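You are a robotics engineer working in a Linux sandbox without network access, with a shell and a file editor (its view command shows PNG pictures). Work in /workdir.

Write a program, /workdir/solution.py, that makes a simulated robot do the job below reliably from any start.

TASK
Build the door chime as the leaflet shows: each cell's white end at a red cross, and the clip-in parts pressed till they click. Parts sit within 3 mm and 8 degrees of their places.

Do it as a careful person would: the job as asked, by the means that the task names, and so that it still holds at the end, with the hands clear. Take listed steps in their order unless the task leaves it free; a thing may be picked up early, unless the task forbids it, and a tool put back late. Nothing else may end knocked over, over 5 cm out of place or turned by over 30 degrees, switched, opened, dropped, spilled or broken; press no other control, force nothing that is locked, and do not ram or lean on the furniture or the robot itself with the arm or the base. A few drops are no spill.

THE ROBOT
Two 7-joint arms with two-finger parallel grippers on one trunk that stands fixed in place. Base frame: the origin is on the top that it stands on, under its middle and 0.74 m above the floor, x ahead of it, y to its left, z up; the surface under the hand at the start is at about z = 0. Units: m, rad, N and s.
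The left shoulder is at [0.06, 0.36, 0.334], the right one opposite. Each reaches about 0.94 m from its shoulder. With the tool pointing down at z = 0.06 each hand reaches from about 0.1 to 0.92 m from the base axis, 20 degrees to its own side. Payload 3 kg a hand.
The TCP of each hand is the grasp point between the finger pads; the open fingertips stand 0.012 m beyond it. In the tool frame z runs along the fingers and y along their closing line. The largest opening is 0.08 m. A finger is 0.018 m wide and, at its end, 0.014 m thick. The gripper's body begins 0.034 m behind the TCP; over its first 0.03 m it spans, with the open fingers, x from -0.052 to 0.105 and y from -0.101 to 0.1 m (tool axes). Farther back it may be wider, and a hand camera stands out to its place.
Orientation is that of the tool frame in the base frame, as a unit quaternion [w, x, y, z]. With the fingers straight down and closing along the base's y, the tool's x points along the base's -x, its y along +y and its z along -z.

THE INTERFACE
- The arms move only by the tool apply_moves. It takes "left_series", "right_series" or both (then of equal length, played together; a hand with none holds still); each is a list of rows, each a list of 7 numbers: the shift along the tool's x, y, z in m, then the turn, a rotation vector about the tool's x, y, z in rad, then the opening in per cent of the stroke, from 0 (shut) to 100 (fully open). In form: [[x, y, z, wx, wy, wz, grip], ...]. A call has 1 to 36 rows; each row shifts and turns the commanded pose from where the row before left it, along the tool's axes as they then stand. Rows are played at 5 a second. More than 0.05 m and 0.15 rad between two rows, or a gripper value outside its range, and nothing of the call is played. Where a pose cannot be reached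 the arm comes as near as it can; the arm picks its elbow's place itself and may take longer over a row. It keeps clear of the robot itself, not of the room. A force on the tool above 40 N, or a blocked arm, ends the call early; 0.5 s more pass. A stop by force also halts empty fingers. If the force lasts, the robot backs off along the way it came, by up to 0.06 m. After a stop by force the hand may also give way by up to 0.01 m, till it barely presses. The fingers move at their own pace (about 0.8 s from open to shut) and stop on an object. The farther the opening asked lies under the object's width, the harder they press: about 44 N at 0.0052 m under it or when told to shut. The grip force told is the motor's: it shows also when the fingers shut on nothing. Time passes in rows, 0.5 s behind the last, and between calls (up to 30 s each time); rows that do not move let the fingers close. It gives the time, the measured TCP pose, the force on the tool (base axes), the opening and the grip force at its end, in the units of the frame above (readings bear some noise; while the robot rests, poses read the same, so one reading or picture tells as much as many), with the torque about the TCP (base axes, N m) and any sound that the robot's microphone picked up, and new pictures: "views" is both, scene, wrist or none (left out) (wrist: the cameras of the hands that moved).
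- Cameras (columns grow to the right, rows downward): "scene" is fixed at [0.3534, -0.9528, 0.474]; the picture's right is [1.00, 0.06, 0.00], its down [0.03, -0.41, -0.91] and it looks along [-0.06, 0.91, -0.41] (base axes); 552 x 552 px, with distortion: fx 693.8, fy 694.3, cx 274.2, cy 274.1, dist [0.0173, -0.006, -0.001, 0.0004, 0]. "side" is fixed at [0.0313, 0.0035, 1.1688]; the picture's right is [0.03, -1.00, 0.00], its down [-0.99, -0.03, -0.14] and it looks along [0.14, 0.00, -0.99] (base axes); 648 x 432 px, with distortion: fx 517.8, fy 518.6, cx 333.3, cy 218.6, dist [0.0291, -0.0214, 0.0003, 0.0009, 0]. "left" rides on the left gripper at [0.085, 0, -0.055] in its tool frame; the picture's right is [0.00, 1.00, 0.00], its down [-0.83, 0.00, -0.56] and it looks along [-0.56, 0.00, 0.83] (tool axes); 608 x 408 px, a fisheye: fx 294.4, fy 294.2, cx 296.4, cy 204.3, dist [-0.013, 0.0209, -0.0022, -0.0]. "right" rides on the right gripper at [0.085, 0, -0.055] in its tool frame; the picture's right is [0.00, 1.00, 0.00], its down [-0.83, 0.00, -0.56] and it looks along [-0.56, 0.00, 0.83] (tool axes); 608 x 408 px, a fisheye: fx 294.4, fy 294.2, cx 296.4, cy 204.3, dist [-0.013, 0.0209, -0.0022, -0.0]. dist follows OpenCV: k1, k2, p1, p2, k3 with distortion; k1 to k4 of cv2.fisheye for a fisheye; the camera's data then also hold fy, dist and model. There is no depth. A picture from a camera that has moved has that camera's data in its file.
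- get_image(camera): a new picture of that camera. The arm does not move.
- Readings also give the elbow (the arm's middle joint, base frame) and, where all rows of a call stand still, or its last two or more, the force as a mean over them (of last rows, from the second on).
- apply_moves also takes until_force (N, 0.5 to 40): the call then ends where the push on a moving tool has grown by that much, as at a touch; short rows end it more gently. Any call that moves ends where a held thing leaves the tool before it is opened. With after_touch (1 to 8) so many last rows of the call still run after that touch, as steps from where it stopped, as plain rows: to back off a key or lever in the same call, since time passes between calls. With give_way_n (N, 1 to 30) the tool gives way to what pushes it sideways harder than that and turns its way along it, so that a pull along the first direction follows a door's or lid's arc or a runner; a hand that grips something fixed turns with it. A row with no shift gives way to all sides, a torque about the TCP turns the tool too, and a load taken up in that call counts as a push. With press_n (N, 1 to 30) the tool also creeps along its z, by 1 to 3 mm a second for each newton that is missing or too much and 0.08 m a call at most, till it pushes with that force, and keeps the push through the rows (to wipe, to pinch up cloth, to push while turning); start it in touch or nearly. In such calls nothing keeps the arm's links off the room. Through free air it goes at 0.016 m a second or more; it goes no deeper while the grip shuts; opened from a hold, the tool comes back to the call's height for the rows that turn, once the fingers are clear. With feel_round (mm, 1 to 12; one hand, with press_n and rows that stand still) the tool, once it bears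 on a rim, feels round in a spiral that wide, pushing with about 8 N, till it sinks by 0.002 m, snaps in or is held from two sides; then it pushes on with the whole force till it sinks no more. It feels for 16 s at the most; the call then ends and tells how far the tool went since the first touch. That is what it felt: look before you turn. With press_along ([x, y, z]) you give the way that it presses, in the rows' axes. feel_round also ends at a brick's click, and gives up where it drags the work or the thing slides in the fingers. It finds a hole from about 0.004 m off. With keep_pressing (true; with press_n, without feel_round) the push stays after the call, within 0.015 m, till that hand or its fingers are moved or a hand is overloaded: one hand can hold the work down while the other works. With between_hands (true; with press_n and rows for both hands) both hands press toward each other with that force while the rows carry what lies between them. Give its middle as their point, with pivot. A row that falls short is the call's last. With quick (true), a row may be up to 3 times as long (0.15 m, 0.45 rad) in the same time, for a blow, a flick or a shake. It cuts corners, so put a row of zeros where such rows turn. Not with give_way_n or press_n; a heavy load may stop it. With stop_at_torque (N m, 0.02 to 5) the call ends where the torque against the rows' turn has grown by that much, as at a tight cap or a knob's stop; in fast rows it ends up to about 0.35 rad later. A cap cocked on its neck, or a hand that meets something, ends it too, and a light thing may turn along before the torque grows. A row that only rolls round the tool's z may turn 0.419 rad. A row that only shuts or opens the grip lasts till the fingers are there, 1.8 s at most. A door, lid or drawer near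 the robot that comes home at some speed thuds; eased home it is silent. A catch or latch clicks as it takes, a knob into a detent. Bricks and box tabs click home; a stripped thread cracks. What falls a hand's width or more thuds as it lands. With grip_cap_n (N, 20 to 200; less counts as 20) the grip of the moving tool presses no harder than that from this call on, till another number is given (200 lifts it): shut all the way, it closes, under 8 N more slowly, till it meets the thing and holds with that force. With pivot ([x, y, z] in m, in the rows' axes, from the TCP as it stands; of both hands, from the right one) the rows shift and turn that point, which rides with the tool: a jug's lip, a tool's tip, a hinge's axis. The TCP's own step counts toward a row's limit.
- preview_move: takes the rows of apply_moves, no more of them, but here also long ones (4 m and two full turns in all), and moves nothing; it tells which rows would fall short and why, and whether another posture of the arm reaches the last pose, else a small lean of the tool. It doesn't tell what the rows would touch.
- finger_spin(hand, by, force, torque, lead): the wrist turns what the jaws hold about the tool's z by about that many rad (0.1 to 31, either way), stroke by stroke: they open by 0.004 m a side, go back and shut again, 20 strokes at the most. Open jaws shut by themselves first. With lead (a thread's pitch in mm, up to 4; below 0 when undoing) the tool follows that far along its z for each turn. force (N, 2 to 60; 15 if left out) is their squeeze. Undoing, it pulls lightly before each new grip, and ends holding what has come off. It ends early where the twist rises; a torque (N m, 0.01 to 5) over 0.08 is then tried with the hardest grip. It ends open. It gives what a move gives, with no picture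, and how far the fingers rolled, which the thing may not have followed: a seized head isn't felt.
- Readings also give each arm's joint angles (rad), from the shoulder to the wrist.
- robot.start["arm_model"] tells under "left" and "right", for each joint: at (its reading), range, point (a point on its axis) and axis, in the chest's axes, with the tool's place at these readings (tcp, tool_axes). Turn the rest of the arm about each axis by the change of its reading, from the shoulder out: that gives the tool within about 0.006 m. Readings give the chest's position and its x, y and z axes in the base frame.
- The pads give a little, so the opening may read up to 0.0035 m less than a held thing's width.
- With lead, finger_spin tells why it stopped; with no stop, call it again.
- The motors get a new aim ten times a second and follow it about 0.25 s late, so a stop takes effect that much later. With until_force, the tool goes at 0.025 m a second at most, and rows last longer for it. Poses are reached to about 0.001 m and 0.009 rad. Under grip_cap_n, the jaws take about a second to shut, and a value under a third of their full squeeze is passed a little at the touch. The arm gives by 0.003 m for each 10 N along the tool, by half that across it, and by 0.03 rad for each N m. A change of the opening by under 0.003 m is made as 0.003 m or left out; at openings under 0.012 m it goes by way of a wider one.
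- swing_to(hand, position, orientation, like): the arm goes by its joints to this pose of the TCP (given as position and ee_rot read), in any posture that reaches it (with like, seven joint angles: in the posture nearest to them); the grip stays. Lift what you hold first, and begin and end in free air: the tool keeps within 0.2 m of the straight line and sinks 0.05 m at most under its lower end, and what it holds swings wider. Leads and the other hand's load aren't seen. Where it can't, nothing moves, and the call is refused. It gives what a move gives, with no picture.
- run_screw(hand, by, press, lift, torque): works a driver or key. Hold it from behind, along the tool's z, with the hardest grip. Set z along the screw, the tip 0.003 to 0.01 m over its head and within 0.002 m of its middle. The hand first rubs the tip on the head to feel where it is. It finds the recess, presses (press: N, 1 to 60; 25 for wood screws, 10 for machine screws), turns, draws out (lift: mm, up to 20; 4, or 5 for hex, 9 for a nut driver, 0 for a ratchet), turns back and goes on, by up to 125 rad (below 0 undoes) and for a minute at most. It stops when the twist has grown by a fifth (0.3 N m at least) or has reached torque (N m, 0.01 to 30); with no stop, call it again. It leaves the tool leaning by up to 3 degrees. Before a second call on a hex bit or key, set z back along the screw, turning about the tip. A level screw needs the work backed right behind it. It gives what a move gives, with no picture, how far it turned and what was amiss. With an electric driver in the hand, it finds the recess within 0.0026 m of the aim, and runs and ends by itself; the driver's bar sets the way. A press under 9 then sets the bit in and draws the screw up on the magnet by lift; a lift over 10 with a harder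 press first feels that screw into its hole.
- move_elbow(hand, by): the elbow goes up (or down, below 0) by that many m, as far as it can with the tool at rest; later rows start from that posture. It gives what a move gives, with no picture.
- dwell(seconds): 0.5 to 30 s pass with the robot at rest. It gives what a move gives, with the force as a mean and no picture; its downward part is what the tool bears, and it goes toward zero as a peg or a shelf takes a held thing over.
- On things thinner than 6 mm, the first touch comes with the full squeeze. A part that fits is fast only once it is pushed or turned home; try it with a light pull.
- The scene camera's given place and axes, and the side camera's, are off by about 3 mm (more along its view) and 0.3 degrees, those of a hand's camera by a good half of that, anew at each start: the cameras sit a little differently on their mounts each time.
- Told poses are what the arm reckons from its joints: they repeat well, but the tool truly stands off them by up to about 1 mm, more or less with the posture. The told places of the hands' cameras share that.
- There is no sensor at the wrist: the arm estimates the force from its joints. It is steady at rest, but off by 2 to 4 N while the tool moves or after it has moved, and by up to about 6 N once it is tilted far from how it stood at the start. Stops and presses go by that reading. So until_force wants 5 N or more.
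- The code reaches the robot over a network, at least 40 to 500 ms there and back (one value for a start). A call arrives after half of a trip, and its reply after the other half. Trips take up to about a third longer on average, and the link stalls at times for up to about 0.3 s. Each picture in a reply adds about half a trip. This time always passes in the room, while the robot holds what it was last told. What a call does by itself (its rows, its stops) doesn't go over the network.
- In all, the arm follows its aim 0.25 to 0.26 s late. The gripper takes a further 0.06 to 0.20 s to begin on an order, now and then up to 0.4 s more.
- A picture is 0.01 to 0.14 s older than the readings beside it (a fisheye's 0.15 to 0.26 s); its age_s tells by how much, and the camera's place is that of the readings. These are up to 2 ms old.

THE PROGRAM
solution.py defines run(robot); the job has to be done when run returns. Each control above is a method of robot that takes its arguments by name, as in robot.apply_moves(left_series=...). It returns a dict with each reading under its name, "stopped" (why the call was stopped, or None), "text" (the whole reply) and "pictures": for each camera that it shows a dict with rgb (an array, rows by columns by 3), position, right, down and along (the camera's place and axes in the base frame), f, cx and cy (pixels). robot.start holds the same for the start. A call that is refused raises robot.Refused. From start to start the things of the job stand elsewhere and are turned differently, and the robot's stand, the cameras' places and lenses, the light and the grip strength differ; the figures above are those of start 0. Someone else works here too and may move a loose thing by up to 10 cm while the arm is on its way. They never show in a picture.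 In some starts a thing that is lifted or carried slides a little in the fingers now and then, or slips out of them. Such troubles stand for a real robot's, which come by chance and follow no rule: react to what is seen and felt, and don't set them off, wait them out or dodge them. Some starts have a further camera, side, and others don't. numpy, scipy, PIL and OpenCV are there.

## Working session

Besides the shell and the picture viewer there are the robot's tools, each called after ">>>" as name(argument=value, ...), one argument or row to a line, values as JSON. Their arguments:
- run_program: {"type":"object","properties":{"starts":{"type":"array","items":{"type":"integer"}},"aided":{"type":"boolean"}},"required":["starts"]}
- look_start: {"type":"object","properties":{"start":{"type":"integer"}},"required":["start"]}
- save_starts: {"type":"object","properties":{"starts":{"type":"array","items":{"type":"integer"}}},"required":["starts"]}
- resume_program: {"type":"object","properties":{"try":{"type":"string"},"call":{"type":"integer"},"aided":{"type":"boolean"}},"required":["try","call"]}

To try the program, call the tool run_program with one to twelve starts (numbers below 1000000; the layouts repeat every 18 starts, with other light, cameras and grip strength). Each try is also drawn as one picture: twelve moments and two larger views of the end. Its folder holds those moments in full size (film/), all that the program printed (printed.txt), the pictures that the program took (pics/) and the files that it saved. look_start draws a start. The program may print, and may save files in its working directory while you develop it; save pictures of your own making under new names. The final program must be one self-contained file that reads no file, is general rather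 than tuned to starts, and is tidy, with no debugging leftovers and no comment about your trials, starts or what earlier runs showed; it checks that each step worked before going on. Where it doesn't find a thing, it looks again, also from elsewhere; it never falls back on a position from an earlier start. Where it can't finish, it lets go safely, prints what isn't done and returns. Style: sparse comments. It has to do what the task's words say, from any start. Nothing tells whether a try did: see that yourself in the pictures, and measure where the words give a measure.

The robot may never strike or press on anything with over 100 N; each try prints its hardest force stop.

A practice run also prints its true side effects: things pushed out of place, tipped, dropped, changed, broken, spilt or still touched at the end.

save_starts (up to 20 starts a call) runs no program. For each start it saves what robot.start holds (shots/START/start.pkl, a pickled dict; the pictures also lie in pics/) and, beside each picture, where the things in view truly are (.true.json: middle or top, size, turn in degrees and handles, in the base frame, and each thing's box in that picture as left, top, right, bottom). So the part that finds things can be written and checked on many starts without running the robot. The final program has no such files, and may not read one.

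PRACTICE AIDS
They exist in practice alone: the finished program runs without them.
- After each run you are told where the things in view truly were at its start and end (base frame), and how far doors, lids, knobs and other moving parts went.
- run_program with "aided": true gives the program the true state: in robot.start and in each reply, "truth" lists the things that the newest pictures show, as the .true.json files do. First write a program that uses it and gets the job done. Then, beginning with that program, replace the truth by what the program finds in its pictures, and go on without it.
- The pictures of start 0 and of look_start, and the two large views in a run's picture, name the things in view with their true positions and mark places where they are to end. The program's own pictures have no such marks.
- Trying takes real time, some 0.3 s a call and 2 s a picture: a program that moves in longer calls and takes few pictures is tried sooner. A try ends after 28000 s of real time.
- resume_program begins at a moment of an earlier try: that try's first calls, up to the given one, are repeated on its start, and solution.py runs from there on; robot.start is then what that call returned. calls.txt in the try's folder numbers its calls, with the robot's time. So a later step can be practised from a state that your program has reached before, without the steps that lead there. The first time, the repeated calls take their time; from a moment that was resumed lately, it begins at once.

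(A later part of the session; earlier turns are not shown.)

```bash
cd /workdir && cat > /tmp/e6.py <<'EOF'
from ed import sub
sub('h_bench.py','''                    or sum(np.linalg.norm(place - other) < 0.03 for other in self.refuted) > 1
''','')
sub('h_bench.py','''np.linalg.norm(place - self.plate[:3, 3]) > 0.7
''','''np.linalg.norm(place - self.plate[:3, 3]) > 0.7 or self.misleads(place)
''')
sub('h_bench.py','''all(np.linalg.norm(apply(pose, kind.centre) - other) > 0.03 for other in self.refuted):''','''not self.misleads(apply(pose, kind.centre)):''')
sub('h_bench.py','''    def notice_bars(self, views):''','''    def misleads(self, place):
        """Whether a closer look has twice found nothing there."""
        return sum(np.linalg.norm(place - other) < 0.03 for other in self.refuted) > 1

    def notice_bars(self, views):''')
EOF
python /tmp/e6.py; cat mksub.py truth.py; python - <<'EOF'
import json,glob
f=glob.glob('/workdir/shots/4/pics/*side*.true.json')+glob.glob('/workdir/shots/4/pics/*scene*.true.json'); d=json.load(open(f[0])); 
print([t for t in (d if isinstance(d,list) else d['things']) if 'bar' in t['name'] and 'mount' not in t['name']])
EOF
sleep 100; cat /tmp/fk2.out | tail -n +13
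```

```text
import sys,pickle,json,subprocess
picks=eval(sys.argv[1]); keys={round(float(pickle.load(open(f'shots/{s}/start.pkl','rb'))['left_position'][0]),4):v for s,v in picks.items()}
open('/tmp/sub.py','w').write(open('exp/sub.py').read().replace('{KEYS}',repr(keys)))
subprocess.run(['./build.sh','exp/log.py','/tmp/sub.py']); print(keys)
import json,glob
def things(s):
    out={}
    for f in glob.glob(f'shots/{s}/pics/*.true.json'):
        for t in json.load(open(f))['things']:
            out[(t['name'],tuple(t['centre']))]=t
    return sorted(out.values(),key=lambda t:t['name'])
if __name__=='__main__':
    from collections import defaultdict
    D=defaultdict(list)
    for s in range(18):
        for t in things(s): D[t['name']].append((s,t))
    for n,l in D.items():
        print(n,set(tuple(t['size']) for s,t in l),set((t['tilt'],tuple(t['foot_top_z'])) for s,t in l), len(l))
        print('   ',' '.join(f"{s}:({t['centre'][0]:.2f},{t['centre'][1]:.2f},{t['yaw']:.0f})" for s,t in l))
[{'name': 'long tone bar', 'centre': [0.45, 0.305, 0.019], 'size': [0.2, 0.003, 0.026], 'yaw': -90.0, 'tilt': 0, 'foot_top_z': [0.006, 0.032], 'box': [307, 124, 330, 166]}, {'name': 'short tone bar', 'centre': [0.5, 0.305, 0.019], 'size': [0.17, 0.003, 0.026], 'yaw': -90.0, 'tilt': 0, 'foot_top_z': [0.006, 0.032], 'box': [323, 124, 345, 159]}]
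[3 msd 0] the coil is not where it was; trying again
[3 msd 0] the coil is not where it was; trying again
[3 msd 0] the fingers did not get the coil; trying again
[3 msd 0] the terminal block is not where it was; trying again
[3 msd 0] the terminal block is not where it was; trying again
[3 msd 0] the terminal block is not where it was; trying again
[3 msd 0] the long resonator is not where it was; trying again
[3 msd 0] the fingers met something on their way to the long resonator; trying again
[3 msd 0] the short resonator is not where it was; trying again
[3 msd 0] the long resonator is not where it was; trying again
[3 msd 0] the short resonator is not where it was; trying again
[3 msd 0] the fingers met something on their way to the short resonator; trying again
[3 msd 0] the bar mount is not where it was; trying again
[3 msd 0] the left arm stopped: the held thing left the tool; trying again
[3 msd 0] the bar mount is not where it was; trying again
[3 msd 0] the bar mount is not where it was; trying again
[3 msd 0] The door chime is built.
[3 msd 0] RESULT 3 msd 0 seated 14 clock 1426 real 257 {'preview': 2, 'again': 16, 'COLLISION': 2, 'FALL': 1, 'MOVED': 16, 'SLIDE': 2, '[v': 172}
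[0 msd 0] the right arm stopped: the held thing left the tool; trying again
[0 msd 0] no coil is to be seen; trying again
[0 msd 0] the coil is not where it was; trying again
[0 msd 0] the coil is not where it was; trying again
[0 msd 0] the coil is not where it was; trying again
[0 msd 0] the coil is not where it was; trying again
[0 msd 0] the coil is not where it was; trying again
[0 msd 0] the coil is not where it was; trying again
[0 msd 0] the coil is not where it was; trying again
[0 msd 0] the coil is not where it was; trying again
[0 msd 0] the coil is not where it was; trying again
[0 msd 0] Stopped, as the coil is not where it was. Not fitted: coil, terminal block, cell, cell, strap, long resonator, short resonator, bar mount, bar mount, bar mount, bar mount, long tone bar, short tone bar.
[0 msd 0] RESULT 0 msd 0 seated 1 clock 985 real 174 {'again': 11, 'FALL': 1, 'MOVED': 1, 'SLIDE': 2, '[v': 183}
```

```bash
cd /workdir && grep -v "real \|  \. " /tmp/fk/0msd0/log.txt | cut -c1-190 | head -60; grep -B3 -A3 "COLLISION\|met something" /tmp/fk/3msd0/log.txt | cut -c1-170 | head -60
```

```text
 100.6 inspect coil <coil (1 0 0) 0.993 0.375 1 False>
 100.6 move coil right (440.2 -203.9 12.0 mm) (1 0 0) -> (475.9 -428.1 12.0 mm) (1 0 0) False
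 104.5 locate [-0.1 0.0 0.0 mm | -0.0 0.0 0.2 deg] 0.988
 107.8 at part [-0.0 -0.0 0.0 mm | 0.0 -0.0 0.0 deg]
 107.8       FAKE grasp coil pad 0.45
 109.4 width -0.00137
 110.8       FAKE FALL coil 0.05
 112.2    stop: the held thing left the tool | heard: thud | F [0.0, 0.0, 0.0] z 78.0 w 0.0
 112.2     ! travel raised the right arm stopped: the held thing left the tool
 112.2 PRINT the right arm stopped: the held thing left the tool; trying again
 204.8     ! search raised no coil is to be seen
 204.8 PRINT no coil is to be seen; trying again
 221.8 inspect coil <coil (1 0 0) 0.988 0.375 0.488 False>
 234.9 move coil right (249.0 -404.1 12.0 mm) (1 0 0) -> (450.0 -540.0 0.0 mm) (0 0 1) False
 238.8 locate [0.1 0.3 0.0 mm | 0.0 -0.0 0.1 deg] 0.965
 241.9 at part [0.0 -0.0 0.0 mm | -0.0 -0.0 -0.0 deg]
 241.9       FAKE grasp coil pad 0.29
 243.5 width -0.00162
 260.1       FAKE SLIDE coil [1.7 0.0 1.7 mm | 0.0 0.5 0.0 deg]
 263.9       FAKE touch table
 266.9    stop: force | heard: None | F [0.0, 0.0, 0.0] z 40.7 w 50.4
 266.9 put [-0.0 -0.0 2.5 mm | 0.0 -0.0 0.0 deg]
 269.1 move coil right (450.0 -540.0 16.2 mm) (0 0 1) -> (244.9 99.0 7.0 mm) (0 0 1) True
 272.7 locate [0.2 0.1 0.0 mm | -0.0 0.0 0.1 deg] 0.947
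 275.8 at part [0.0 0.0 -0.0 mm | 0.0 0.0 -0.0 deg]
 275.8       FAKE grasp coil pad 1.00
 277.8 width -0.00183
 277.8 hold [-0.2 0.3 -0.0 mm | 0.0 0.0 -0.0 deg] 0.975
 284.3 hold [0.0 -0.0 -0.0 mm | -0.0 0.0 -0.0 deg] 0.977
 284.3 plate [-0.0 -0.2 -0.3 mm | 0.0 -0.0 -0.0 deg] 0.994
 288.7    stop: force | heard: None | F [0.0, 0.0, 0.0] z 33.5 w 22.2
 288.7 push 15 [0.0 0.0 2.5 mm | 0.0 0.0 0.0 deg] False
 288.7       FAKE released in seat coil perched
 292.3 plate [-0.0 0.0 -0.3 mm | 0.0 -0.0 0.0 deg] 0.949
 292.3       FAKE touch coil
 296.2    stop: force | heard: None | F [0.0, 0.0, 0.0] z 52.8 w 0.0
 296.2 push 15 [-0.0 -0.0 2.1 mm | 0.0 0.0 0.0 deg] False
 296.2       FAKE pressed coil
 296.2       FAKE touch coil
 297.4    stop: force | heard: snap | F [0.0, 0.0, 0.0] z 50.4 w 0.0
 297.4 push 26 [-0.0 -0.0 -0.2 mm | 0.0 0.0 -0.0 deg] True
 344.8 inspect coil <coil (-0 -0 -1) 0.993 0.398 1 False>
 344.8 move coil right (459.9 -357.5 16.3 mm) (-0 -0 -1) -> (481.9 -434.1 42.0 mm) (0 1 0) False
 348.1 locate [-0.2 0.1 0.0 mm | -0.0 -0.0 0.1 deg] 1
 351.4 at part [-0.0 -0.0 -0.0 mm | -0.0 -0.0 0.0 deg]
 351.4       FAKE grasp coil pad 1.00
 353.0 width -0.00135
 359.9       FAKE SLIDE coil [2.7 0.0 1.9 mm | 0.0 1.1 0.0 deg]
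 359.9       FAKE touch table
 363.1    stop: force | heard: None | F [0.0, 0.0, 0.0] z 58.4 w 22.7
 363.1 put [-0.0 -0.0 3.5 mm | -0.0 0.0 0.0 deg]
 367.7 inspect coil None
 367.7 PRINT the coil is not where it was; trying again
 449.7 inspect coil None
 449.7 PRINT the coil is not where it was; trying again
 529.9 inspect coil None
 529.9 PRINT the coil is not where it was; trying again
 610.6 inspect coil None
 610.6 PRINT the coil is not where it was; trying again
 689.8 inspect coil None
 132.3 locate [-0.8 -0.3 -0.0 mm | 0.0 -0.0 -0.1 deg] 0.99
 135.6 at part [0.0 0.0 0.0 mm | -0.0 0.0 -0.0 deg]
 135.6       FAKE grasp coil pad 0.75
 135.6       FAKE COLLISION table (389.2 -456.7 23.6 mm)
 137.2 width -0.000675
 144.5   [v019] right real 59 cpu 58
 147.7 put [-0.0 0.0 -0.0 mm | 0.0 0.0 -0.0 deg]
--
 594.8       FAKE touch long resonator
 597.3    stop: force | heard: None | F [0.0, 0.0, 0.0] z 72.1 w 32.0
 597.3 at part [-0.0 -0.0 20.0 mm | -0.0 0.0 0.0 deg]
 597.3 PRINT the fingers met something on their way to the long resonator; trying again
 597.3       FAKE COLLISION long resonator (470.4 495.7 72.1 mm)
 602.3   [v079] left real 130 cpu 122
 604.9   [v080] left real 131 cpu 122
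 604.9 inspect long resonator <short resonator (0 1 0) 0.74 0.398 0.00438 False>
--
 776.4       FAKE touch short resonator
 778.8    stop: force | heard: None | F [0.0, 0.0, 0.0] z 46.0 w 32.0
 778.8 at part [0.0 0.0 20.0 mm | 0.0 0.0 0.0 deg]
 778.8 PRINT the fingers met something on their way to the short resonator; trying again
 783.1   [v103] left real 163 cpu 151
 785.0   [v104] left real 163 cpu 152
 785.0 inspect short resonator <short resonator (0 0 1) 0.835 0.428 0.0473 False>
```

```bash
cd /workdir && cat > /tmp/e7.py <<'EOF'
from ed import sub
sub('g_grips.py','''    if limit == 0 or kind.body @ np.abs(up) > 0.05:''','''    if limit == 0 or not any(rest @ twin[:3, :3] @ up > 0.5 for rest in kind.rests for twin in kind.twins):''')
sub('c_wfind.py','''def blobs(view, kind, expected):
    """How far off, and where, a view has patches of a part's paint that are not expected there."""
    accounted = cv2.dilate(np.isin(expected, (UNKNOWN, kind.paint)).astype(np.uint8), np.ones((5, 5), np.uint8))
    mask = cv2.morphologyEx(((view.paints == kind.paint) & (accounted == 0)).astype(np.uint8), cv2.MORPH_OPEN, np.ones((3, 3), np.uint8))
''','''def blobs(view, kind, paints, expected):
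    """How far off, and where, a view has patches of those paints, of the size of such a part, that are not expected there."""
    accounted = cv2.dilate(np.isin(expected, (UNKNOWN, *paints)).astype(np.uint8), np.ones((5, 5), np.uint8))
    mask = cv2.morphologyEx((np.isin(view.paints, paints) & (accounted == 0)).astype(np.uint8), cv2.MORPH_OPEN, np.ones((3, 3), np.uint8))
''')
sub('h_bench.py','''            hints += [(distance, place, kind.paint, view) for kind in wanted() for distance, place in blobs(view, kind, expected)]
''','''            for kind in wanted():
                fallen = [np.unique(kind.shape.paint)] * (kind in self.last_seen)
                hints += [(distance, place, kind.paint, view) for paints in [[kind.paint], *fallen] for distance, place in blobs(view, kind, paints, expected)]
''')
sub('j_work.py','''        if not candidates() or (kind in self.missing() and kind in self.last_seen):
            self.search(kind, self.last_seen.pop(kind, self.plate[:3, 3]))
''','''        if not candidates() or (kind in self.missing() and kind in self.last_seen):
            try:
                self.search(kind, self.last_seen.setdefault(kind, self.plate[:3, 3]))
            finally:
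                del self.last_seen[kind]
''')
EOF
python /tmp/e7.py; tail -n 8 /tmp/fk2.out; cat > exp/e11.py <<'EOF'


TRUTH = {}
_take2 = Arm.take
def _taken2(self, reply):
    for t in reply.get('truth') or []:
        if 'tone bar' in t['name']: TRUTH[t['name']] = t
    return _take2(self, reply)
Arm.take = _taken2

def drop(b, kind, height, aside, over=None):
    part = [p for p in b.loose if p.kind is kind][0]; place = [p for k, p in STEPS if k is kind][0]
    b.inspect(part); move = b.plan(part, place, []); arm = move.arm
    rise = Arm.rise; Arm.rise = lambda a, h, *x, **k: rise(a, height, *x, **k)
    b.pick(arm, part, move.grip, True); Arm.rise = rise
    if over is not None: b.go(arm, shifted(arm.pose, (over - arm.pose[:3, 3]) * [1, 1, 0]))
    elif aside: arm.glide(line(arm.pose, arm.pose @ frame((0, aside, 0), rot(0.1 * EZ))))
    arm.opening = 0.012; arm.play([arm.pose] * 2); b.last_seen[kind] = arm.pose[:3, 3] * [1, 1, 0]; arm.held = None
    note('DROPPED', kind.name, height, aside, arm.pose[:3, 3]); arm.rise(0.05)
    return place

def recover(b, kind, place):
    with contextlib.suppress(Trouble):
        b.look_again(b.last_seen[kind])
    t = TRUTH[kind.name]; note('TRUTH', t)
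    found = [p for p in b.loose if p.kind is kind]; note('found', [(p.centre, up_axis(p.pose)) for p in found])
    c = np.array(t['centre'])
    for stances in (WIDE[1:], CLOSE[1:]):
        b.look(c, stances)
    if not found or np.linalg.norm(found[0].centre - c) > 0.02:
        b.loose = [p for p in b.loose if p.kind is not kind]
        lo, hi = t['foot_top_z']
        if hi - lo > 0.02: return note('not flat')
        part = Part(kind, kind.resting(EY, t['yaw'] * DEG, c, c[2] - 1.5 * MM), ON_TABLE if hi < 0.005 else ASKEW); b.loose.append(part)
    else:
        part = found[0]
    before = part.pose
    try:
        b.inspect(part)
    except Trouble as trouble:
        note('inspect failed', trouble); b.loose.append(part); part.checked = True
    note('inspected', part.centre, step_between(before, part.pose))
    if part.on_edge: return
    b.locate = lambda view, part: Builder.locate(b, view, part) or True
    for _ in range(2):
        part.setbacks += 1
        try:
            move = b.hand_over(part, place)
            note('HANDED'); arm = move.arm
            home = RACK[kind] @ inverse(part.in_hand)
            b.go(arm, shifted(b.plate @ frame((0, 0, 0.12)) @ move.seat @ inverse(part.in_hand), np.zeros(3)))
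            note('TRUTH', TRUTH[kind.name], 'believed', apply(arm.pose @ part.in_hand, kind.centre), (arm.pose @ part.in_hand)[:3, 0])
            part.pose, part.sigma = RACK[kind], ON_TABLE
            b.set_down(arm)
            break
        except Trouble as trouble:
            note('FAILED', trouble)
            with contextlib.suppress(Trouble): b.free_hands()
            if part not in b.loose: break
    del b.locate

RACK = {}
def run(robot):
    key = round(robot.start['left_position'][0], 4); PICKS = {KEYS}
    chosen = PICKS[min(PICKS, key=lambda k: abs(k - key))]
    b = Builder(robot); b.survey()
    for p in b.loose: RACK[p.kind] = p.pose
    for job in chosen:
        try:
            if job[0] == 'nudge':
                for i in job[2]: b.install(*STEPS[i])
                insert = b.insert
                def off(arm, move):
                    arm.held.in_hand = shifted(arm.held.in_hand, job[3] * EX); return insert(arm, move)
                b.insert = off; b.install(*STEPS[job[1]]); del b.insert
            else:
                kind = STEPS[job[0]][0]
                over = {'plate': b.plate[:3, 3], 'spot': b.spots(b.room(b.arms[0]), b.plate[:3, 3])[0]}.get(job[2])
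                recover(b, kind, drop(b, kind, job[1], job[2] if over is None else 0, over))
        except Trouble as trouble:
            print('gave up', job, trouble)
            with contextlib.suppress(Trouble): b.free_hands()
    b.withdraw()
EOF
sed -i "s#open('exp/sub.py')#open(sys.argv[2] if len(sys.argv)>2 else 'exp/sub.py')#" mksub.py
ONLY="[8,9,10,11,12,13]" python fake.py 4 b 0
```

```text
[0 msd 0] the coil is not where it was; trying again
[0 msd 0] the coil is not where it was; trying again
[0 msd 0] the coil is not where it was; trying again
[0 msd 0] the coil is not where it was; trying again
[0 msd 0] the coil is not where it was; trying again
[0 msd 0] the coil is not where it was; trying again
[0 msd 0] Stopped, as the coil is not where it was. Not fitted: coil, terminal block, cell, cell, strap, long resonator, short resonator, bar mount, bar mount, bar mount, bar mount, long tone bar, short tone bar.
[0 msd 0] RESULT 0 msd 0 seated 1 clock 985 real 174 {'again': 11, 'FALL': 1, 'MOVED': 1, 'SLIDE': 2, '[v': 183}
the left arm stopped: the held thing left the tool; trying again
no way to bring the long tone bar to its place; trying again
no way to bring the long tone bar to its place; trying again
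no way to bring the long tone bar to its place; trying again
no way to bring the long tone bar to its place; trying again
no way to bring the long tone bar to its place; trying again
no way to bring the long tone bar to its place; trying again
no way to bring the long tone bar to its place; trying again
no way to bring the long tone bar to its place; trying again
Stopped, as no way to bring the long tone bar to its place. Not fitted: cell, strap, long resonator, short resonator, bar mount, bar mount, bar mount, bar mount, long tone bar, short tone bar.
RESULT 4 b 0 seated 4 clock 501 real 142 {'no way': 9, 'preview': 5, 'again': 9, 'FALL': 1, '[v': 52}
```

```bash
cd /workdir && sed -n '/move long tone/,$p' /tmp/fk/4b0/log.txt | cut -c1-170 | head -30; tail -n 22 /tmp/fk2.out | grep "^\[2"; cat > x.py <<'EOF'
from dev import *
import sys
ims=[]
for i in map(int,sys.argv[2:]):
    v=loadv(f'{sys.argv[1]}/v{i:03d}.pkl'); print(i,[(n,(p[:3,3]*1e3).round().tolist(),p[2,:3].round(2).tolist()) for n,p in v.d['loose'] if 'tone' in n]); ims.append(v.image)
save('v/a.png',grid(ims,2))
EOF
python x.py /tmp/fk/4b0 40 41 42 43
```

```text
 396.9 move long tone bar left (449.5 305.2 19.0 mm) (0 0 1) -> (295.3 19.8 18.0 mm) (0 0 1) True
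 402.2   [v045] left real 83 cpu 80
 402.2 locate [0.5 -0.2 0.0 mm | 0.0 0.0 0.0 deg] 1
 406.5 at part [0.0 0.0 0.0 mm | -0.0 -0.0 0.0 deg]
 406.5       FAKE grasp long tone bar pad 0.45
 408.1 width -0.00151
 408.1       FAKE FALL long tone bar 0.0435
 409.4    stop: the held thing left the tool | heard: thud | F [0.0, 0.0, 0.0] z 73.5 w 0.0
 409.4 PRINT the left arm stopped: the held thing left the tool; trying again
 413.6   [v046] left real 85 cpu 82
 420.9   [v047] left real 91 cpu 88
 420.9 locate [118.3 -131.4 0.0 mm | 0.0 0.0 -3.0 deg] 0
 424.9   [v048] left real 93 cpu 90
 424.9 locate [0.5 4.2 0.0 mm | 0.0 0.0 0.0 deg] 0.504
 424.9     . toward  cpu 21 True
 450.6   [v049] left real 118 cpu 114
 450.6 inspect short resonator <short resonator (0 1 0) 1 0.44 0.141 False>
 453.7   [v050] left real 120 cpu 115
 453.7 locate [0.2 -0.0 0.0 mm | 0.0 -0.0 -0.0 deg] 1
 456.9 at part [-0.0 -0.0 -0.0 mm | -0.0 0.0 0.0 deg]
 456.9       FAKE grasp short resonator pad 1.00
 458.5 width -0.00102
 462.2   [v051] left real 120 cpu 116
 465.2 put [0.0 0.0 0.0 mm | -0.0 -0.0 -0.0 deg]
 467.4 PRINT no way to bring the long tone bar to its place; trying again
 472.5 PRINT no way to bring the long tone bar to its place; trying again
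 476.0 PRINT no way to bring the long tone bar to its place; trying again
 479.7 PRINT no way to bring the long tone bar to its place; trying again
 483.4 PRINT no way to bring the long tone bar to its place; trying again
 487.0 PRINT no way to bring the long tone bar to its place; trying again
40 [('long tone bar', [448.0, 306.0, 6.0], [0.0, 0.0, 1.0]), ('short tone bar', [500.0, 306.0, 6.0], [0.0, 0.0, 1.0])]
41 [('long tone bar', [448.0, 306.0, 6.0], [0.0, 0.0, 1.0]), ('short tone bar', [500.0, 306.0, 6.0], [0.0, 0.0, 1.0])]
42 [('long tone bar', [448.0, 306.0, 6.0], [0.0, 0.0, 1.0]), ('short tone bar', [500.0, 306.0, 6.0], [0.0, 0.0, 1.0])]
43 [('long tone bar', [448.0, 306.0, 6.0], [0.0, 0.0, 1.0]), ('short tone bar', [500.0, 306.0, 6.0], [0.0, 0.0, 1.0])]
```

```bash
cd /workdir && python x.py /tmp/fk/4b0 46 47 48 49
```

```text
46 [('short tone bar', [500.0, 306.0, 6.0], [0.0, 0.0, 1.0])]
47 [('short tone bar', [500.0, 306.0, 6.0], [0.0, 0.0, 1.0]), ('long tone bar', [496.0, 320.0, 6.0], [0.0, 0.0, 1.0])]
48 [('short tone bar', [500.0, 306.0, 6.0], [0.0, 0.0, 1.0]), ('long tone bar', [496.0, 320.0, 6.0], [0.0, 0.0, 1.0])]
49 [('short tone bar', [500.0, 306.0, 6.0], [0.0, 0.0, 1.0]), ('long tone bar', [497.0, 324.0, 6.0], [0.0, 0.0, 1.0])]
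```

View /workdir/v/a.png

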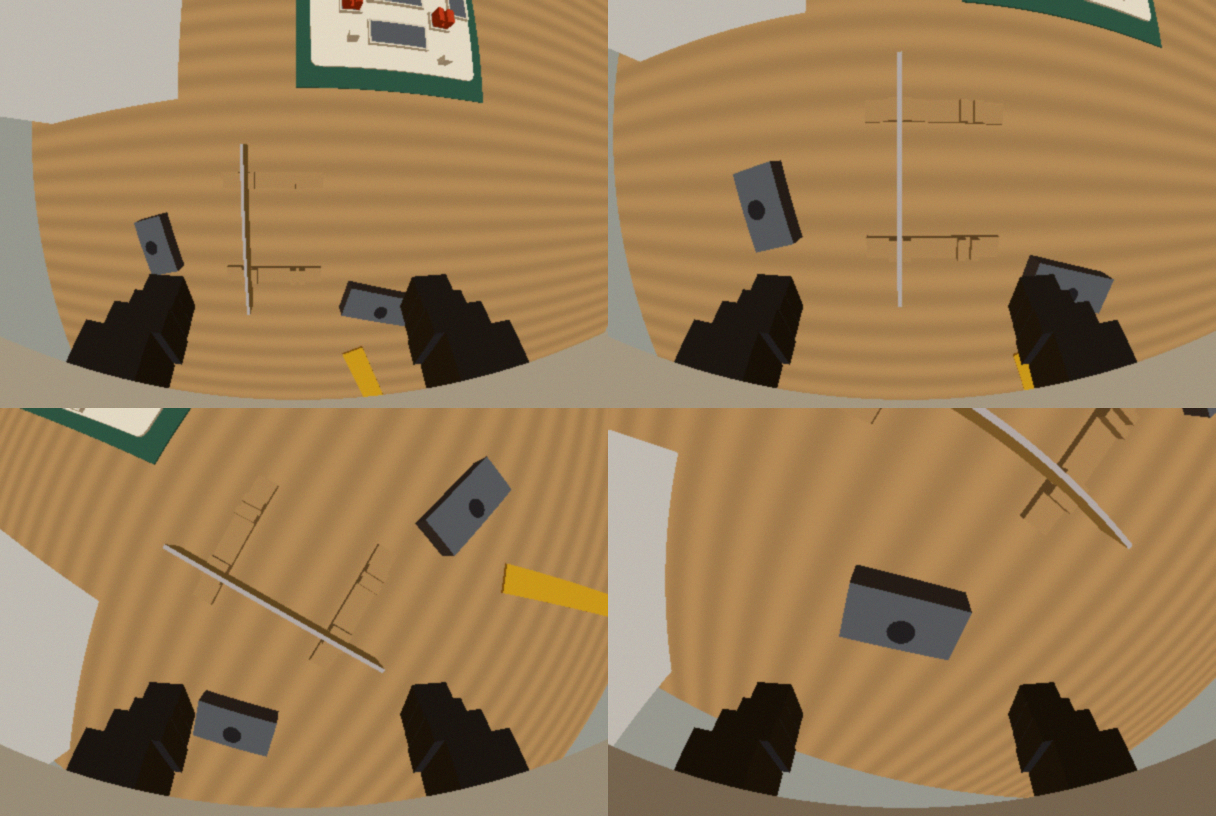

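```bash
cd /workdir && cat > /tmp/e8.py <<'EOF'
from ed import sub
sub('h_bench.py','''        for kind in set(BARS) & set(self.missing()):
            chart = table_chart(RACK_FLOOR + 2 * kind.body[2])
            allowed = (self.clearances(chart.points) > 0.02) & (np''','''        """Adds the missing bars that the views show standing in their rack."""
        for kind in [kind for kind in BARS if kind in self.missing()]:
            chart = table_chart(RACK_FLOOR + 2 * kind.body[2])
            allowed = (self.clearances(chart.points, self.loose) > 0.02) & (np''')
EOF
python /tmp/e8.py; tail -n 12 /tmp/fk2.out | grep "^\[2"; ONLY="[8,9,10,11,12,13]" ./fk.sh /tmp/fk3.out "4 b 0" "8 b 1"; cat /tmp/fk3.out
```

```text
[2 msd 0] the terminal block is not where it was; trying again
[2 msd 0] the terminal block does not go into its place; trying again
[2 msd 0] the long resonator has slid in the fingers; trying again
[2 msd 0] the right arm stopped: the held thing left the tool; trying again
[2 msd 0] the short resonator is not where it was; trying again
[2 msd 0] no way for the right arm; trying again
[2 msd 0] the right arm stopped: the held thing left the tool; trying again
[2 msd 0] the right arm stopped: the held thing left the tool; trying again
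[2 msd 0] the left arm stopped: the held thing left the tool; trying again
[2 msd 0] the right arm stopped: the held thing left the tool; trying again
[2 msd 0] The door chime is built.
[2 msd 0] RESULT 2 msd 0 seated 14 clock 1610 real 244 {'no way': 3, 'refused': 12, 'preview': 2, 'again': 11, 'JOINT LIMIT': 5, 'FALL': 5, 'MOVED': 2, 'SLIDE': 7, '[v': 176}
[8 b 1] Stopped, as the back plate or the leaflet is not to be seen. Not fitted: coil, coil, terminal block, cell, cell, strap, long resonator, short resonator, bar mount, bar mount, bar mount, bar mount, long tone bar, short tone bar.
[8 b 1] RESULT 8 b 1 seated 0 clock 113 real 41 {'[v': 24}
[4 b 0] the left arm stopped: the held thing left the tool; trying again
[4 b 0] the left arm stopped: the held thing left the tool; trying again
[4 b 0] The door chime is built.
[4 b 0] RESULT 4 b 0 seated 6 clock 617 real 114 {'preview': 5, 'again': 2, 'FALL': 2, '[v': 64}
```

```bash
cd /workdir && cat > x.py <<'EOF'
from dev import *
import sys
for k in KIT: k.shape.bevel=0
vs=[loadv(f'/tmp/fk/8b1/v{i:03d}.pkl') for i in range(24)]
S.fit0=S.fit
def f(*a,**k):
    r=S.fit0(*a,**k); print('  fit',r[0][:3,3]*1e3,r[1]); return r
S.fit=f
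s0=Chart.search
def s(self,*a):
    r=s0(self,*a); print('  search',r[0],r[1][:3,3]*1e3); return r
Chart.search=s
for n in (8,24): print(find_plate(vs[:n]) is not None, find_leaflet(vs[:n]) is not None)
save('v/a.png',grid([cv2.resize(v.image,None,fx=.5,fy=.5) for v in vs[:8]],4))
EOF
python x.py; grep -v "real \|  \. " /tmp/fk/2msd0/log.txt | grep -B28 "does not go" | cut -c1-150;  grep -v "real \|  \. " /tmp/fk/2msd0/log.txt | grep -B4 -A3 "JOINT\|no way for" | cut -c1-200 | head -50
```

```text
  search 2.4339273 [ 294. -128.    0.]
  fit [ 292.7  -124.33    7.  ] 0.24408800872908645
  fit [ 292.59 -126.8     7.  ] 0.5450145931512328
  search 1.4777639 [ 541.12 -133.16    0.  ]
True False
  search 2.437792 [ 294. -128.    0.]
  fit [ 292.69 -125.86    7.  ] 0.3954973339421299
  fit [ 292.6  -127.08    7.  ] 0.9311902557903697
  search 1.4591665 [ 543.11 -133.34    0.  ]
True False
 263.0       FAKE grasp coil pad 1.00
 265.0 width -0.000978
 265.0 hold [0.2 0.2 -0.0 mm | 0.0 0.0 0.0 deg] 0.957
 266.5       FAKE SLIDE coil [0.0 0.0 3.0 mm | 0.0 3.2 0.0 deg]
 272.3 hold [0.6 0.2 0.0 mm | 0.0 0.0 -0.0 deg] 0.478
 272.3 plate [0.0 0.0 -0.2 mm | 0.0 0.0 -0.0 deg] 0.988
 276.5    stop: force | heard: None | F [0.0, 0.0, 0.0] z 36.8 w 23.0
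 276.5 push 15 [0.0 0.0 5.8 mm | 0.0 0.0 -0.0 deg] False
 278.1 hold [-0.0 -0.1 0.0 mm | -0.0 -0.0 -0.0 deg] 0.478
 278.1 plate [0.1 -0.0 -0.2 mm | 0.0 0.0 0.0 deg] 0.981
 281.4    stop: force | heard: None | F [0.0, 0.0, 0.0] z 36.8 w 23.0
 281.4 push 15 [0.0 -0.0 5.8 mm | 0.0 0.0 0.0 deg] False
 283.0 hold [-0.0 -0.0 -0.0 mm | -0.0 0.0 -0.0 deg] 0.486
 283.0 plate [0.0 -0.0 -0.2 mm | 0.0 0.0 -0.0 deg] 0.985
 286.2    stop: force | heard: None | F [0.0, 0.0, 0.0] z 36.8 w 23.0
 286.2 push 15 [0.0 -0.0 5.8 mm | 0.0 0.0 0.0 deg] False
 287.8 hold [-0.0 0.0 0.0 mm | -0.0 -0.0 0.0 deg] 0.478
 287.8 plate [0.0 -0.0 -0.2 mm | 0.0 0.0 -0.0 deg] 0.991
 291.1    stop: force | heard: None | F [0.0, 0.0, 0.0] z 36.8 w 23.0
 291.1 push 15 [-0.0 -0.0 5.8 mm | 0.0 0.0 0.0 deg] False
 292.7 hold [0.0 0.0 -0.0 mm | 0.0 0.0 0.0 deg] 0.486
 292.7 plate [0.0 0.0 -0.2 mm | 0.0 0.0 -0.0 deg] 0.983
 295.9    stop: force | heard: None | F [0.0, 0.0, 0.0] z 36.8 w 23.0
 295.9 push 15 [0.0 -0.0 5.8 mm | 0.0 0.0 0.0 deg] False
 297.5 hold [0.0 0.0 -0.0 mm | 0.0 -0.0 -0.0 deg] 0.478
 297.5 plate [-0.0 -0.0 -0.2 mm | 0.0 0.0 0.0 deg] 0.983
 300.8    stop: force | heard: None | F [0.0, 0.0, 0.0] z 36.8 w 23.0
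 300.8 push 15 [0.0 0.0 5.8 mm | 0.0 0.0 0.0 deg] False
 302.4 PRINT the coil does not go into its place; trying again
--
 413.7       FAKE grasp terminal block pad 0.82
 415.7 width -0.00126
 415.7 hold [0.2 0.2 -0.0 mm | 0.0 0.0 0.0 deg] 0.973
 428.3       FAKE SLIDE terminal block [-0.0 0.0 1.9 mm | 0.0 4.5 0.0 deg]
 432.0 hold [-0.3 0.0 0.0 mm | 0.0 -0.0 -0.0 deg] 0.8
 432.0 plate [0.1 -0.1 -0.1 mm | 0.0 0.0 -0.0 deg] 0.982
 436.4    stop: force | heard: None | F [0.0, 0.0, 0.0] z 32.1 w 12.7
 436.4 push 15 [-0.0 -0.0 4.6 mm | 0.0 0.0 -0.0 deg] False
 438.0 hold [0.0 0.0 -0.0 mm | -0.0 0.0 0.0 deg] 0.8
 438.0 plate [0.1 -0.0 -0.2 mm | 0.0 0.0 0.0 deg] 0.983
 441.5    stop: force | heard: None | F [0.0, 0.0, 0.0] z 32.1 w 12.7
 441.5 push 15 [0.0 0.0 4.6 mm | 0.0 0.0 0.0 deg] False
 443.1 hold [-0.0 -0.0 -0.0 mm | -0.0 0.0 -0.0 deg] 0.8
 443.1 plate [-0.0 0.0 -0.2 mm | 0.0 0.0 -0.0 deg] 0.983
 446.7    stop: force | heard: None | F [0.0, 0.0, 0.0] z 32.1 w 12.7
 446.7 push 15 [-0.0 0.0 4.6 mm | 0.0 0.0 0.0 deg] False
 448.3 hold [0.0 -0.0 0.0 mm | -0.0 -0.0 0.0 deg] 0.8
 448.3 plate [0.0 -0.0 -0.1 mm | 0.0 0.0 0.0 deg] 0.985
 451.8    stop: force | heard: None | F [0.0, 0.0, 0.0] z 32.1 w 12.7
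 451.8 push 15 [-0.0 0.0 4.6 mm | 0.0 0.0 -0.0 deg] False
 453.4 hold [-0.0 -0.0 0.0 mm | 0.0 -0.0 -0.0 deg] 0.8
 453.4 plate [-0.0 0.0 -0.2 mm | 0.0 0.0 0.0 deg] 0.973
 457.0    stop: force | heard: None | F [0.0, 0.0, 0.0] z 32.1 w 12.7
 457.0 push 15 [-0.0 -0.0 4.6 mm | 0.0 0.0 -0.0 deg] False
 458.6 hold [0.0 0.0 -0.0 mm | 0.0 0.0 0.0 deg] 0.8
 458.6 plate [-0.0 0.0 -0.2 mm | 0.0 0.0 -0.0 deg] 0.982
 462.1    stop: force | heard: None | F [0.0, 0.0, 0.0] z 32.1 w 12.7
 462.1 push 15 [-0.0 -0.0 4.6 mm | 0.0 0.0 0.0 deg] False
 463.7 PRINT the terminal block does not go into its place; trying again
 747.2       FAKE SLIDE long resonator [-0.1 0.0 2.3 mm | 0.0 -3.7 0.0 deg]
 754.9       FAKE SLIDE long resonator [0.0 0.0 3.2 mm | 0.0 -2.7 0.0 deg]
 758.4 hold [1.8 0.1 0.0 mm | 0.0 0.0 -0.1 deg] 0.433
 758.4 PRINT the long resonator has slid in the fingers; trying again
 759.5       FAKE JOINT LIMIT
 759.5       FAKE JOINT LIMIT
 759.5       FAKE JOINT LIMIT
 759.5       FAKE JOINT LIMIT
 759.5       FAKE JOINT LIMIT
 771.7       FAKE touch table
 774.5    stop: force | heard: None | F [0.0, 0.0, 0.0] z 35.9 w 19.2
 774.5 put [-0.0 0.0 9.9 mm | -0.0 -0.0 0.0 deg]
--
1083.2    refused right [0.7, 0.57, 0.62, -1.7, -0.7, 1.62, -2.67] [0.61, 0.73, 0.76, -1.74, -0.71, 1.62, -2.81] meets itself
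1087.7    refused right [0.31, 0.19, 0.53, -1.99, -0.6, 1.51, -3.01] [0.82, 0.7, 0.53, -1.82, -0.47, 1.77, -3.11] meets itself
1089.2    refused right [0.57, 0.44, 0.53, -1.9, -0.53, 1.64, -3.06] [0.82, 0.7, 0.53, -1.82, -0.47, 1.77, -3.11] meets itself
1090.6    refused right [0.69, 0.57, 0.53, -1.86, -0.5, 1.71, -3.09] [0.82, 0.7, 0.53, -1.82, -0.47, 1.77, -3.11] meets itself
1090.6     ! swing_clear raised no way for the right arm
1090.6     noway goals 7 [0.69, 0.57, 0.53, -1.86, -0.5, 1.71, -3.09] (306.6 91.2 134.5 mm)
1090.6     ! travel raised no way for the right arm
1090.6 PRINT no way for the right arm; trying again
1094.2 move bar mount right (230.0 120.0 8.0 mm) (1 0 0) -> (224.2 110.0 8.0 mm) (1 0 0) False
1096.9 locate [0.2 0.1 0.0 mm | -0.0 -0.0 -0.1 deg] 1
1099.9 at part [0.0 -0.0 0.0 mm | -0.0 -0.0 -0.0 deg]
```

```bash
cd /workdir && ls && wc -l src/* && cat build.sh && cat mksub.py && cat exp/e11.py && cat exp/log.py
```

```text
__pycache__
ba.py
build.sh
bundle.py
cal.py
dev.py
ed.py
exp
fake.py
fake0.py
fk.sh
gt.py
ho.py
kin0.py
lg.sh
lib0.py
m_parts.py
m_plate.py
m_plate2.py
m_plate3.py
mksub.py
mktruth.py
nw.py
picks.py
pics
plan_test.py
plate_fit.pkl
plate_fit3.pkl
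pt.py
runs
shots
show.py
solution.py
src
src_bak1
src_bak2
src_bak3
src_bak4
start0
t1.py
t2.py
t3.py
t4.py
t5.py
t6.py
truth.py
v
vis.py
x.py
   133 src/a_geom.py
   123 src/b_models.py
   239 src/c_view.py
   115 src/c_wfind.py
   124 src/c_xchart.py
    83 src/d_arm.py
   119 src/e_room.py
   277 src/f_move.py
   102 src/g_grips.py
   188 src/h_bench.py
    83 src/i_plan.py
   507 src/j_work.py
  2093 total
#!/bin/bash
# build.sh [extra files]: joins the sources (and an experiment) into solution.py
cat src/*.py "$@" > solution.py; python -m py_compile solution.py && wc -l solution.py
import sys,pickle,json,subprocess
picks=eval(sys.argv[1]); keys={round(float(pickle.load(open(f'shots/{s}/start.pkl','rb'))['left_position'][0]),4):v for s,v in picks.items()}
open('/tmp/sub.py','w').write(open(sys.argv[2] if len(sys.argv)>2 else 'exp/sub.py').read().replace('{KEYS}',repr(keys)))
subprocess.run(['./build.sh','exp/log.py','/tmp/sub.py']); print(keys)


TRUTH = {}
_take2 = Arm.take
def _taken2(self, reply):
    for t in reply.get('truth') or []:
        if 'tone bar' in t['name']: TRUTH[t['name']] = t
    return _take2(self, reply)
Arm.take = _taken2

def drop(b, kind, height, aside, over=None):
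    part = [p for p in b.loose if p.kind is kind][0]; place = [p for k, p in STEPS if k is kind][0]
    b.inspect(part); move = b.plan(part, place, []); arm = move.arm
    rise = Arm.rise; Arm.rise = lambda a, h, *x, **k: rise(a, height, *x, **k)
    b.pick(arm, part, move.grip, True); Arm.rise = rise
    if over is not None: b.go(arm, shifted(arm.pose, (over - arm.pose[:3, 3]) * [1, 1, 0]))
    elif aside: arm.glide(line(arm.pose, arm.pose @ frame((0, aside, 0), rot(0.1 * EZ))))
    arm.opening = 0.012; arm.play([arm.pose] * 2); b.last_seen[kind] = arm.pose[:3, 3] * [1, 1, 0]; arm.held = None
    note('DROPPED', kind.name, height, aside, arm.pose[:3, 3]); arm.rise(0.05)
    return place

def recover(b, kind, place):
    with contextlib.suppress(Trouble):
        b.look_again(b.last_seen[kind])
    t = TRUTH[kind.name]; note('TRUTH', t)
    found = [p for p in b.loose if p.kind is kind]; note('found', [(p.centre, up_axis(p.pose)) for p in found])
    c = np.array(t['centre'])
    for stances in (WIDE[1:], CLOSE[1:]):
        b.look(c, stances)
    if not found or np.linalg.norm(found[0].centre - c) > 0.02:
        b.loose = [p for p in b.loose if p.kind is not kind]
        lo, hi = t['foot_top_z']
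        if hi - lo > 0.02: return note('not flat')
        part = Part(kind, kind.resting(EY, t['yaw'] * DEG, c, c[2] - 1.5 * MM), ON_TABLE if hi < 0.005 else ASKEW); b.loose.append(part)
    else:
        part = found[0]
    before = part.pose
    try:
        b.inspect(part)
    except Trouble as trouble:
        note('inspect failed', trouble); b.loose.append(part); part.checked = True
    note('inspected', part.centre, step_between(before, part.pose))
    if part.on_edge: return
    b.locate = lambda view, part: Builder.locate(b, view, part) or True
    for _ in range(2):
        part.setbacks += 1
        try:
            move = b.hand_over(part, place)
            note('HANDED'); arm = move.arm
            home = RACK[kind] @ inverse(part.in_hand)
            b.go(arm, shifted(b.plate @ frame((0, 0, 0.12)) @ move.seat @ inverse(part.in_hand), np.zeros(3)))
            note('TRUTH', TRUTH[kind.name], 'believed', apply(arm.pose @ part.in_hand, kind.centre), (arm.pose @ part.in_hand)[:3, 0])
            part.pose, part.sigma = RACK[kind], ON_TABLE
            b.set_down(arm)
            break
        except Trouble as trouble:
            note('FAILED', trouble)
            with contextlib.suppress(Trouble): b.free_hands()
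            if part not in b.loose: break
    del b.locate

RACK = {}
def run(robot):
    key = round(robot.start['left_position'][0], 4); PICKS = {KEYS}
    chosen = PICKS[min(PICKS, key=lambda k: abs(k - key))]
    b = Builder(robot); b.survey()
    for p in b.loose: RACK[p.kind] = p.pose
    for job in chosen:
        try:
            if job[0] == 'nudge':
                for i in job[2]: b.install(*STEPS[i])
                insert = b.insert
                def off(arm, move):
                    arm.held.in_hand = shifted(arm.held.in_hand, job[3] * EX); return insert(arm, move)
                b.insert = off; b.install(*STEPS[job[1]]); del b.insert
            else:
                kind = STEPS[job[0]][0]
                over = {'plate': b.plate[:3, 3], 'spot': b.spots(b.room(b.arms[0]), b.plate[:3, 3])[0]}.get(job[2])
                recover(b, kind, drop(b, kind, job[1], job[2] if over is None else 0, over))
        except Trouble as trouble:
            print('gave up', job, trouble)
            with contextlib.suppress(Trouble): b.free_hands()
    b.withdraw()


import pickle, time, os
np.set_printoptions(precision=2, suppress=True, linewidth=200)
_log = open('log.txt', 'w', buffering=1); _clock = [0.0]; _count = [0]; _t0 = time.time(); B = [None]
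def _show(a):
    if isinstance(a, np.ndarray) and a.shape == (6,): return '[%s mm | %s deg]' % (' '.join('%.1f' % v for v in a[:3] * 1e3), ' '.join('%.1f' % v for v in a[3:] / DEG))
    if isinstance(a, np.ndarray) and a.shape == (3,): return '(%s)' % ' '.join('%.0f' % v for v in a) if np.abs(a).sum() == 1 else '(%s mm)' % ' '.join('%.1f' % v for v in a * 1e3)
    if isinstance(a, (float, np.floating)): return '%.3g' % a
    if isinstance(a, tuple): return '<' + ' '.join(map(_show, a)) + '>'
    return str(a)
def note(*a):
    print('%6.1f' % _clock[0], *map(_show, a), file=_log)
_print = print
def print(*a, **k):
    _print(*a, **k)
    if 'file' not in k: note('PRINT', *a)
_snap = Arm.view
def _view(self, reply):
    view = _snap(self, reply); b = B[0]
    if not os.environ.get('NOSAVE'):
      with open('v%03d.pkl' % _count[0], 'wb') as f:
        pickle.dump(dict(image=view.image.clip(0, 255).astype(np.uint8), focal=view.focal, centre=view.centre, dist=view.dist, tool=view.tool, tcp=self.pose, angles=self.angles, mount=view.mount, width=self.width, side=self.side,
                         held=self.held and (self.held.kind.name, self.held.in_hand), plate=b.plate, loose=[(p.kind.name, p.pose) for p in b.loose], seated=[(k.name, s) for k, s in b.seated], leaflet=b.leaflet), f)
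    note('  [v%03d] %s real %.0f cpu %.0f' % (_count[0], self.side, time.time() - _t0, time.process_time())); _count[0] += 1
    return view
Arm.view = _view
_take = Arm.take
def _taken(self, reply):
    _clock[0] = reply['clock']
    if reply.get('stopped') or reply.get('heard'):
        note('   stop:', reply.get('stopped'), '| heard:', reply.get('heard'), '| F', np.array(reply[self.side + '_ft_force']).round(1).tolist(), 'z %.1f w %.1f' % (reply[self.side + '_position'][2] * 1e3, reply[self.side + '_width'] * 1e3))
    return _take(self, reply)
Arm.take = _taken
_init = Bench.__init__
def _made(self, robot):
    B[0] = self; _init(self, robot)
Bench.__init__ = _made
def _logged(cls, name):
    inner = getattr(cls, name)
    def outer(self, *a, **k):
        t = time.process_time()
        try:
            result = inner(self, *a, **k)
        except Trouble as trouble:
            note('    !', name, 'raised', trouble); raise
        if time.process_time() - t > 3 and cls is Planner or name in ('swing',): note('    .', name, getattr(self, 'side', ''), 'cpu', time.process_time() - t, result is not False)
        return result
    setattr(cls, name, outer)
for _c, _n in ((Arm, 'swing_clear'), (Arm, 'travel'), (Planner, 'toward'), (Scout, 'look'), (Scout, 'search'), (Builder, 'set_down')): _logged(_c, _n)
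_sc = Arm.swing_clear
def _swing_clear(self, room, goals):
    state = dict(side=self.side, angles=self.angles, pose=self.pose, room=room, goals=goals, boxes=self.boxes())
    try:
        return _sc(self, room, goals)
    except Trouble:
        state['room'] = dict(detail=vars(room.detail), bulk=vars(room.bulk), other=room.other); state['boxes'] = [vars(b) for b in state['boxes']]
        pickle.dump(state, open('noway%04d.pkl' % _clock[0], 'wb')); note('    noway goals', len(goals), self.angles.round(2).tolist(), self.pose[:3, 3]); raise
Arm.swing_clear = _swing_clear
```

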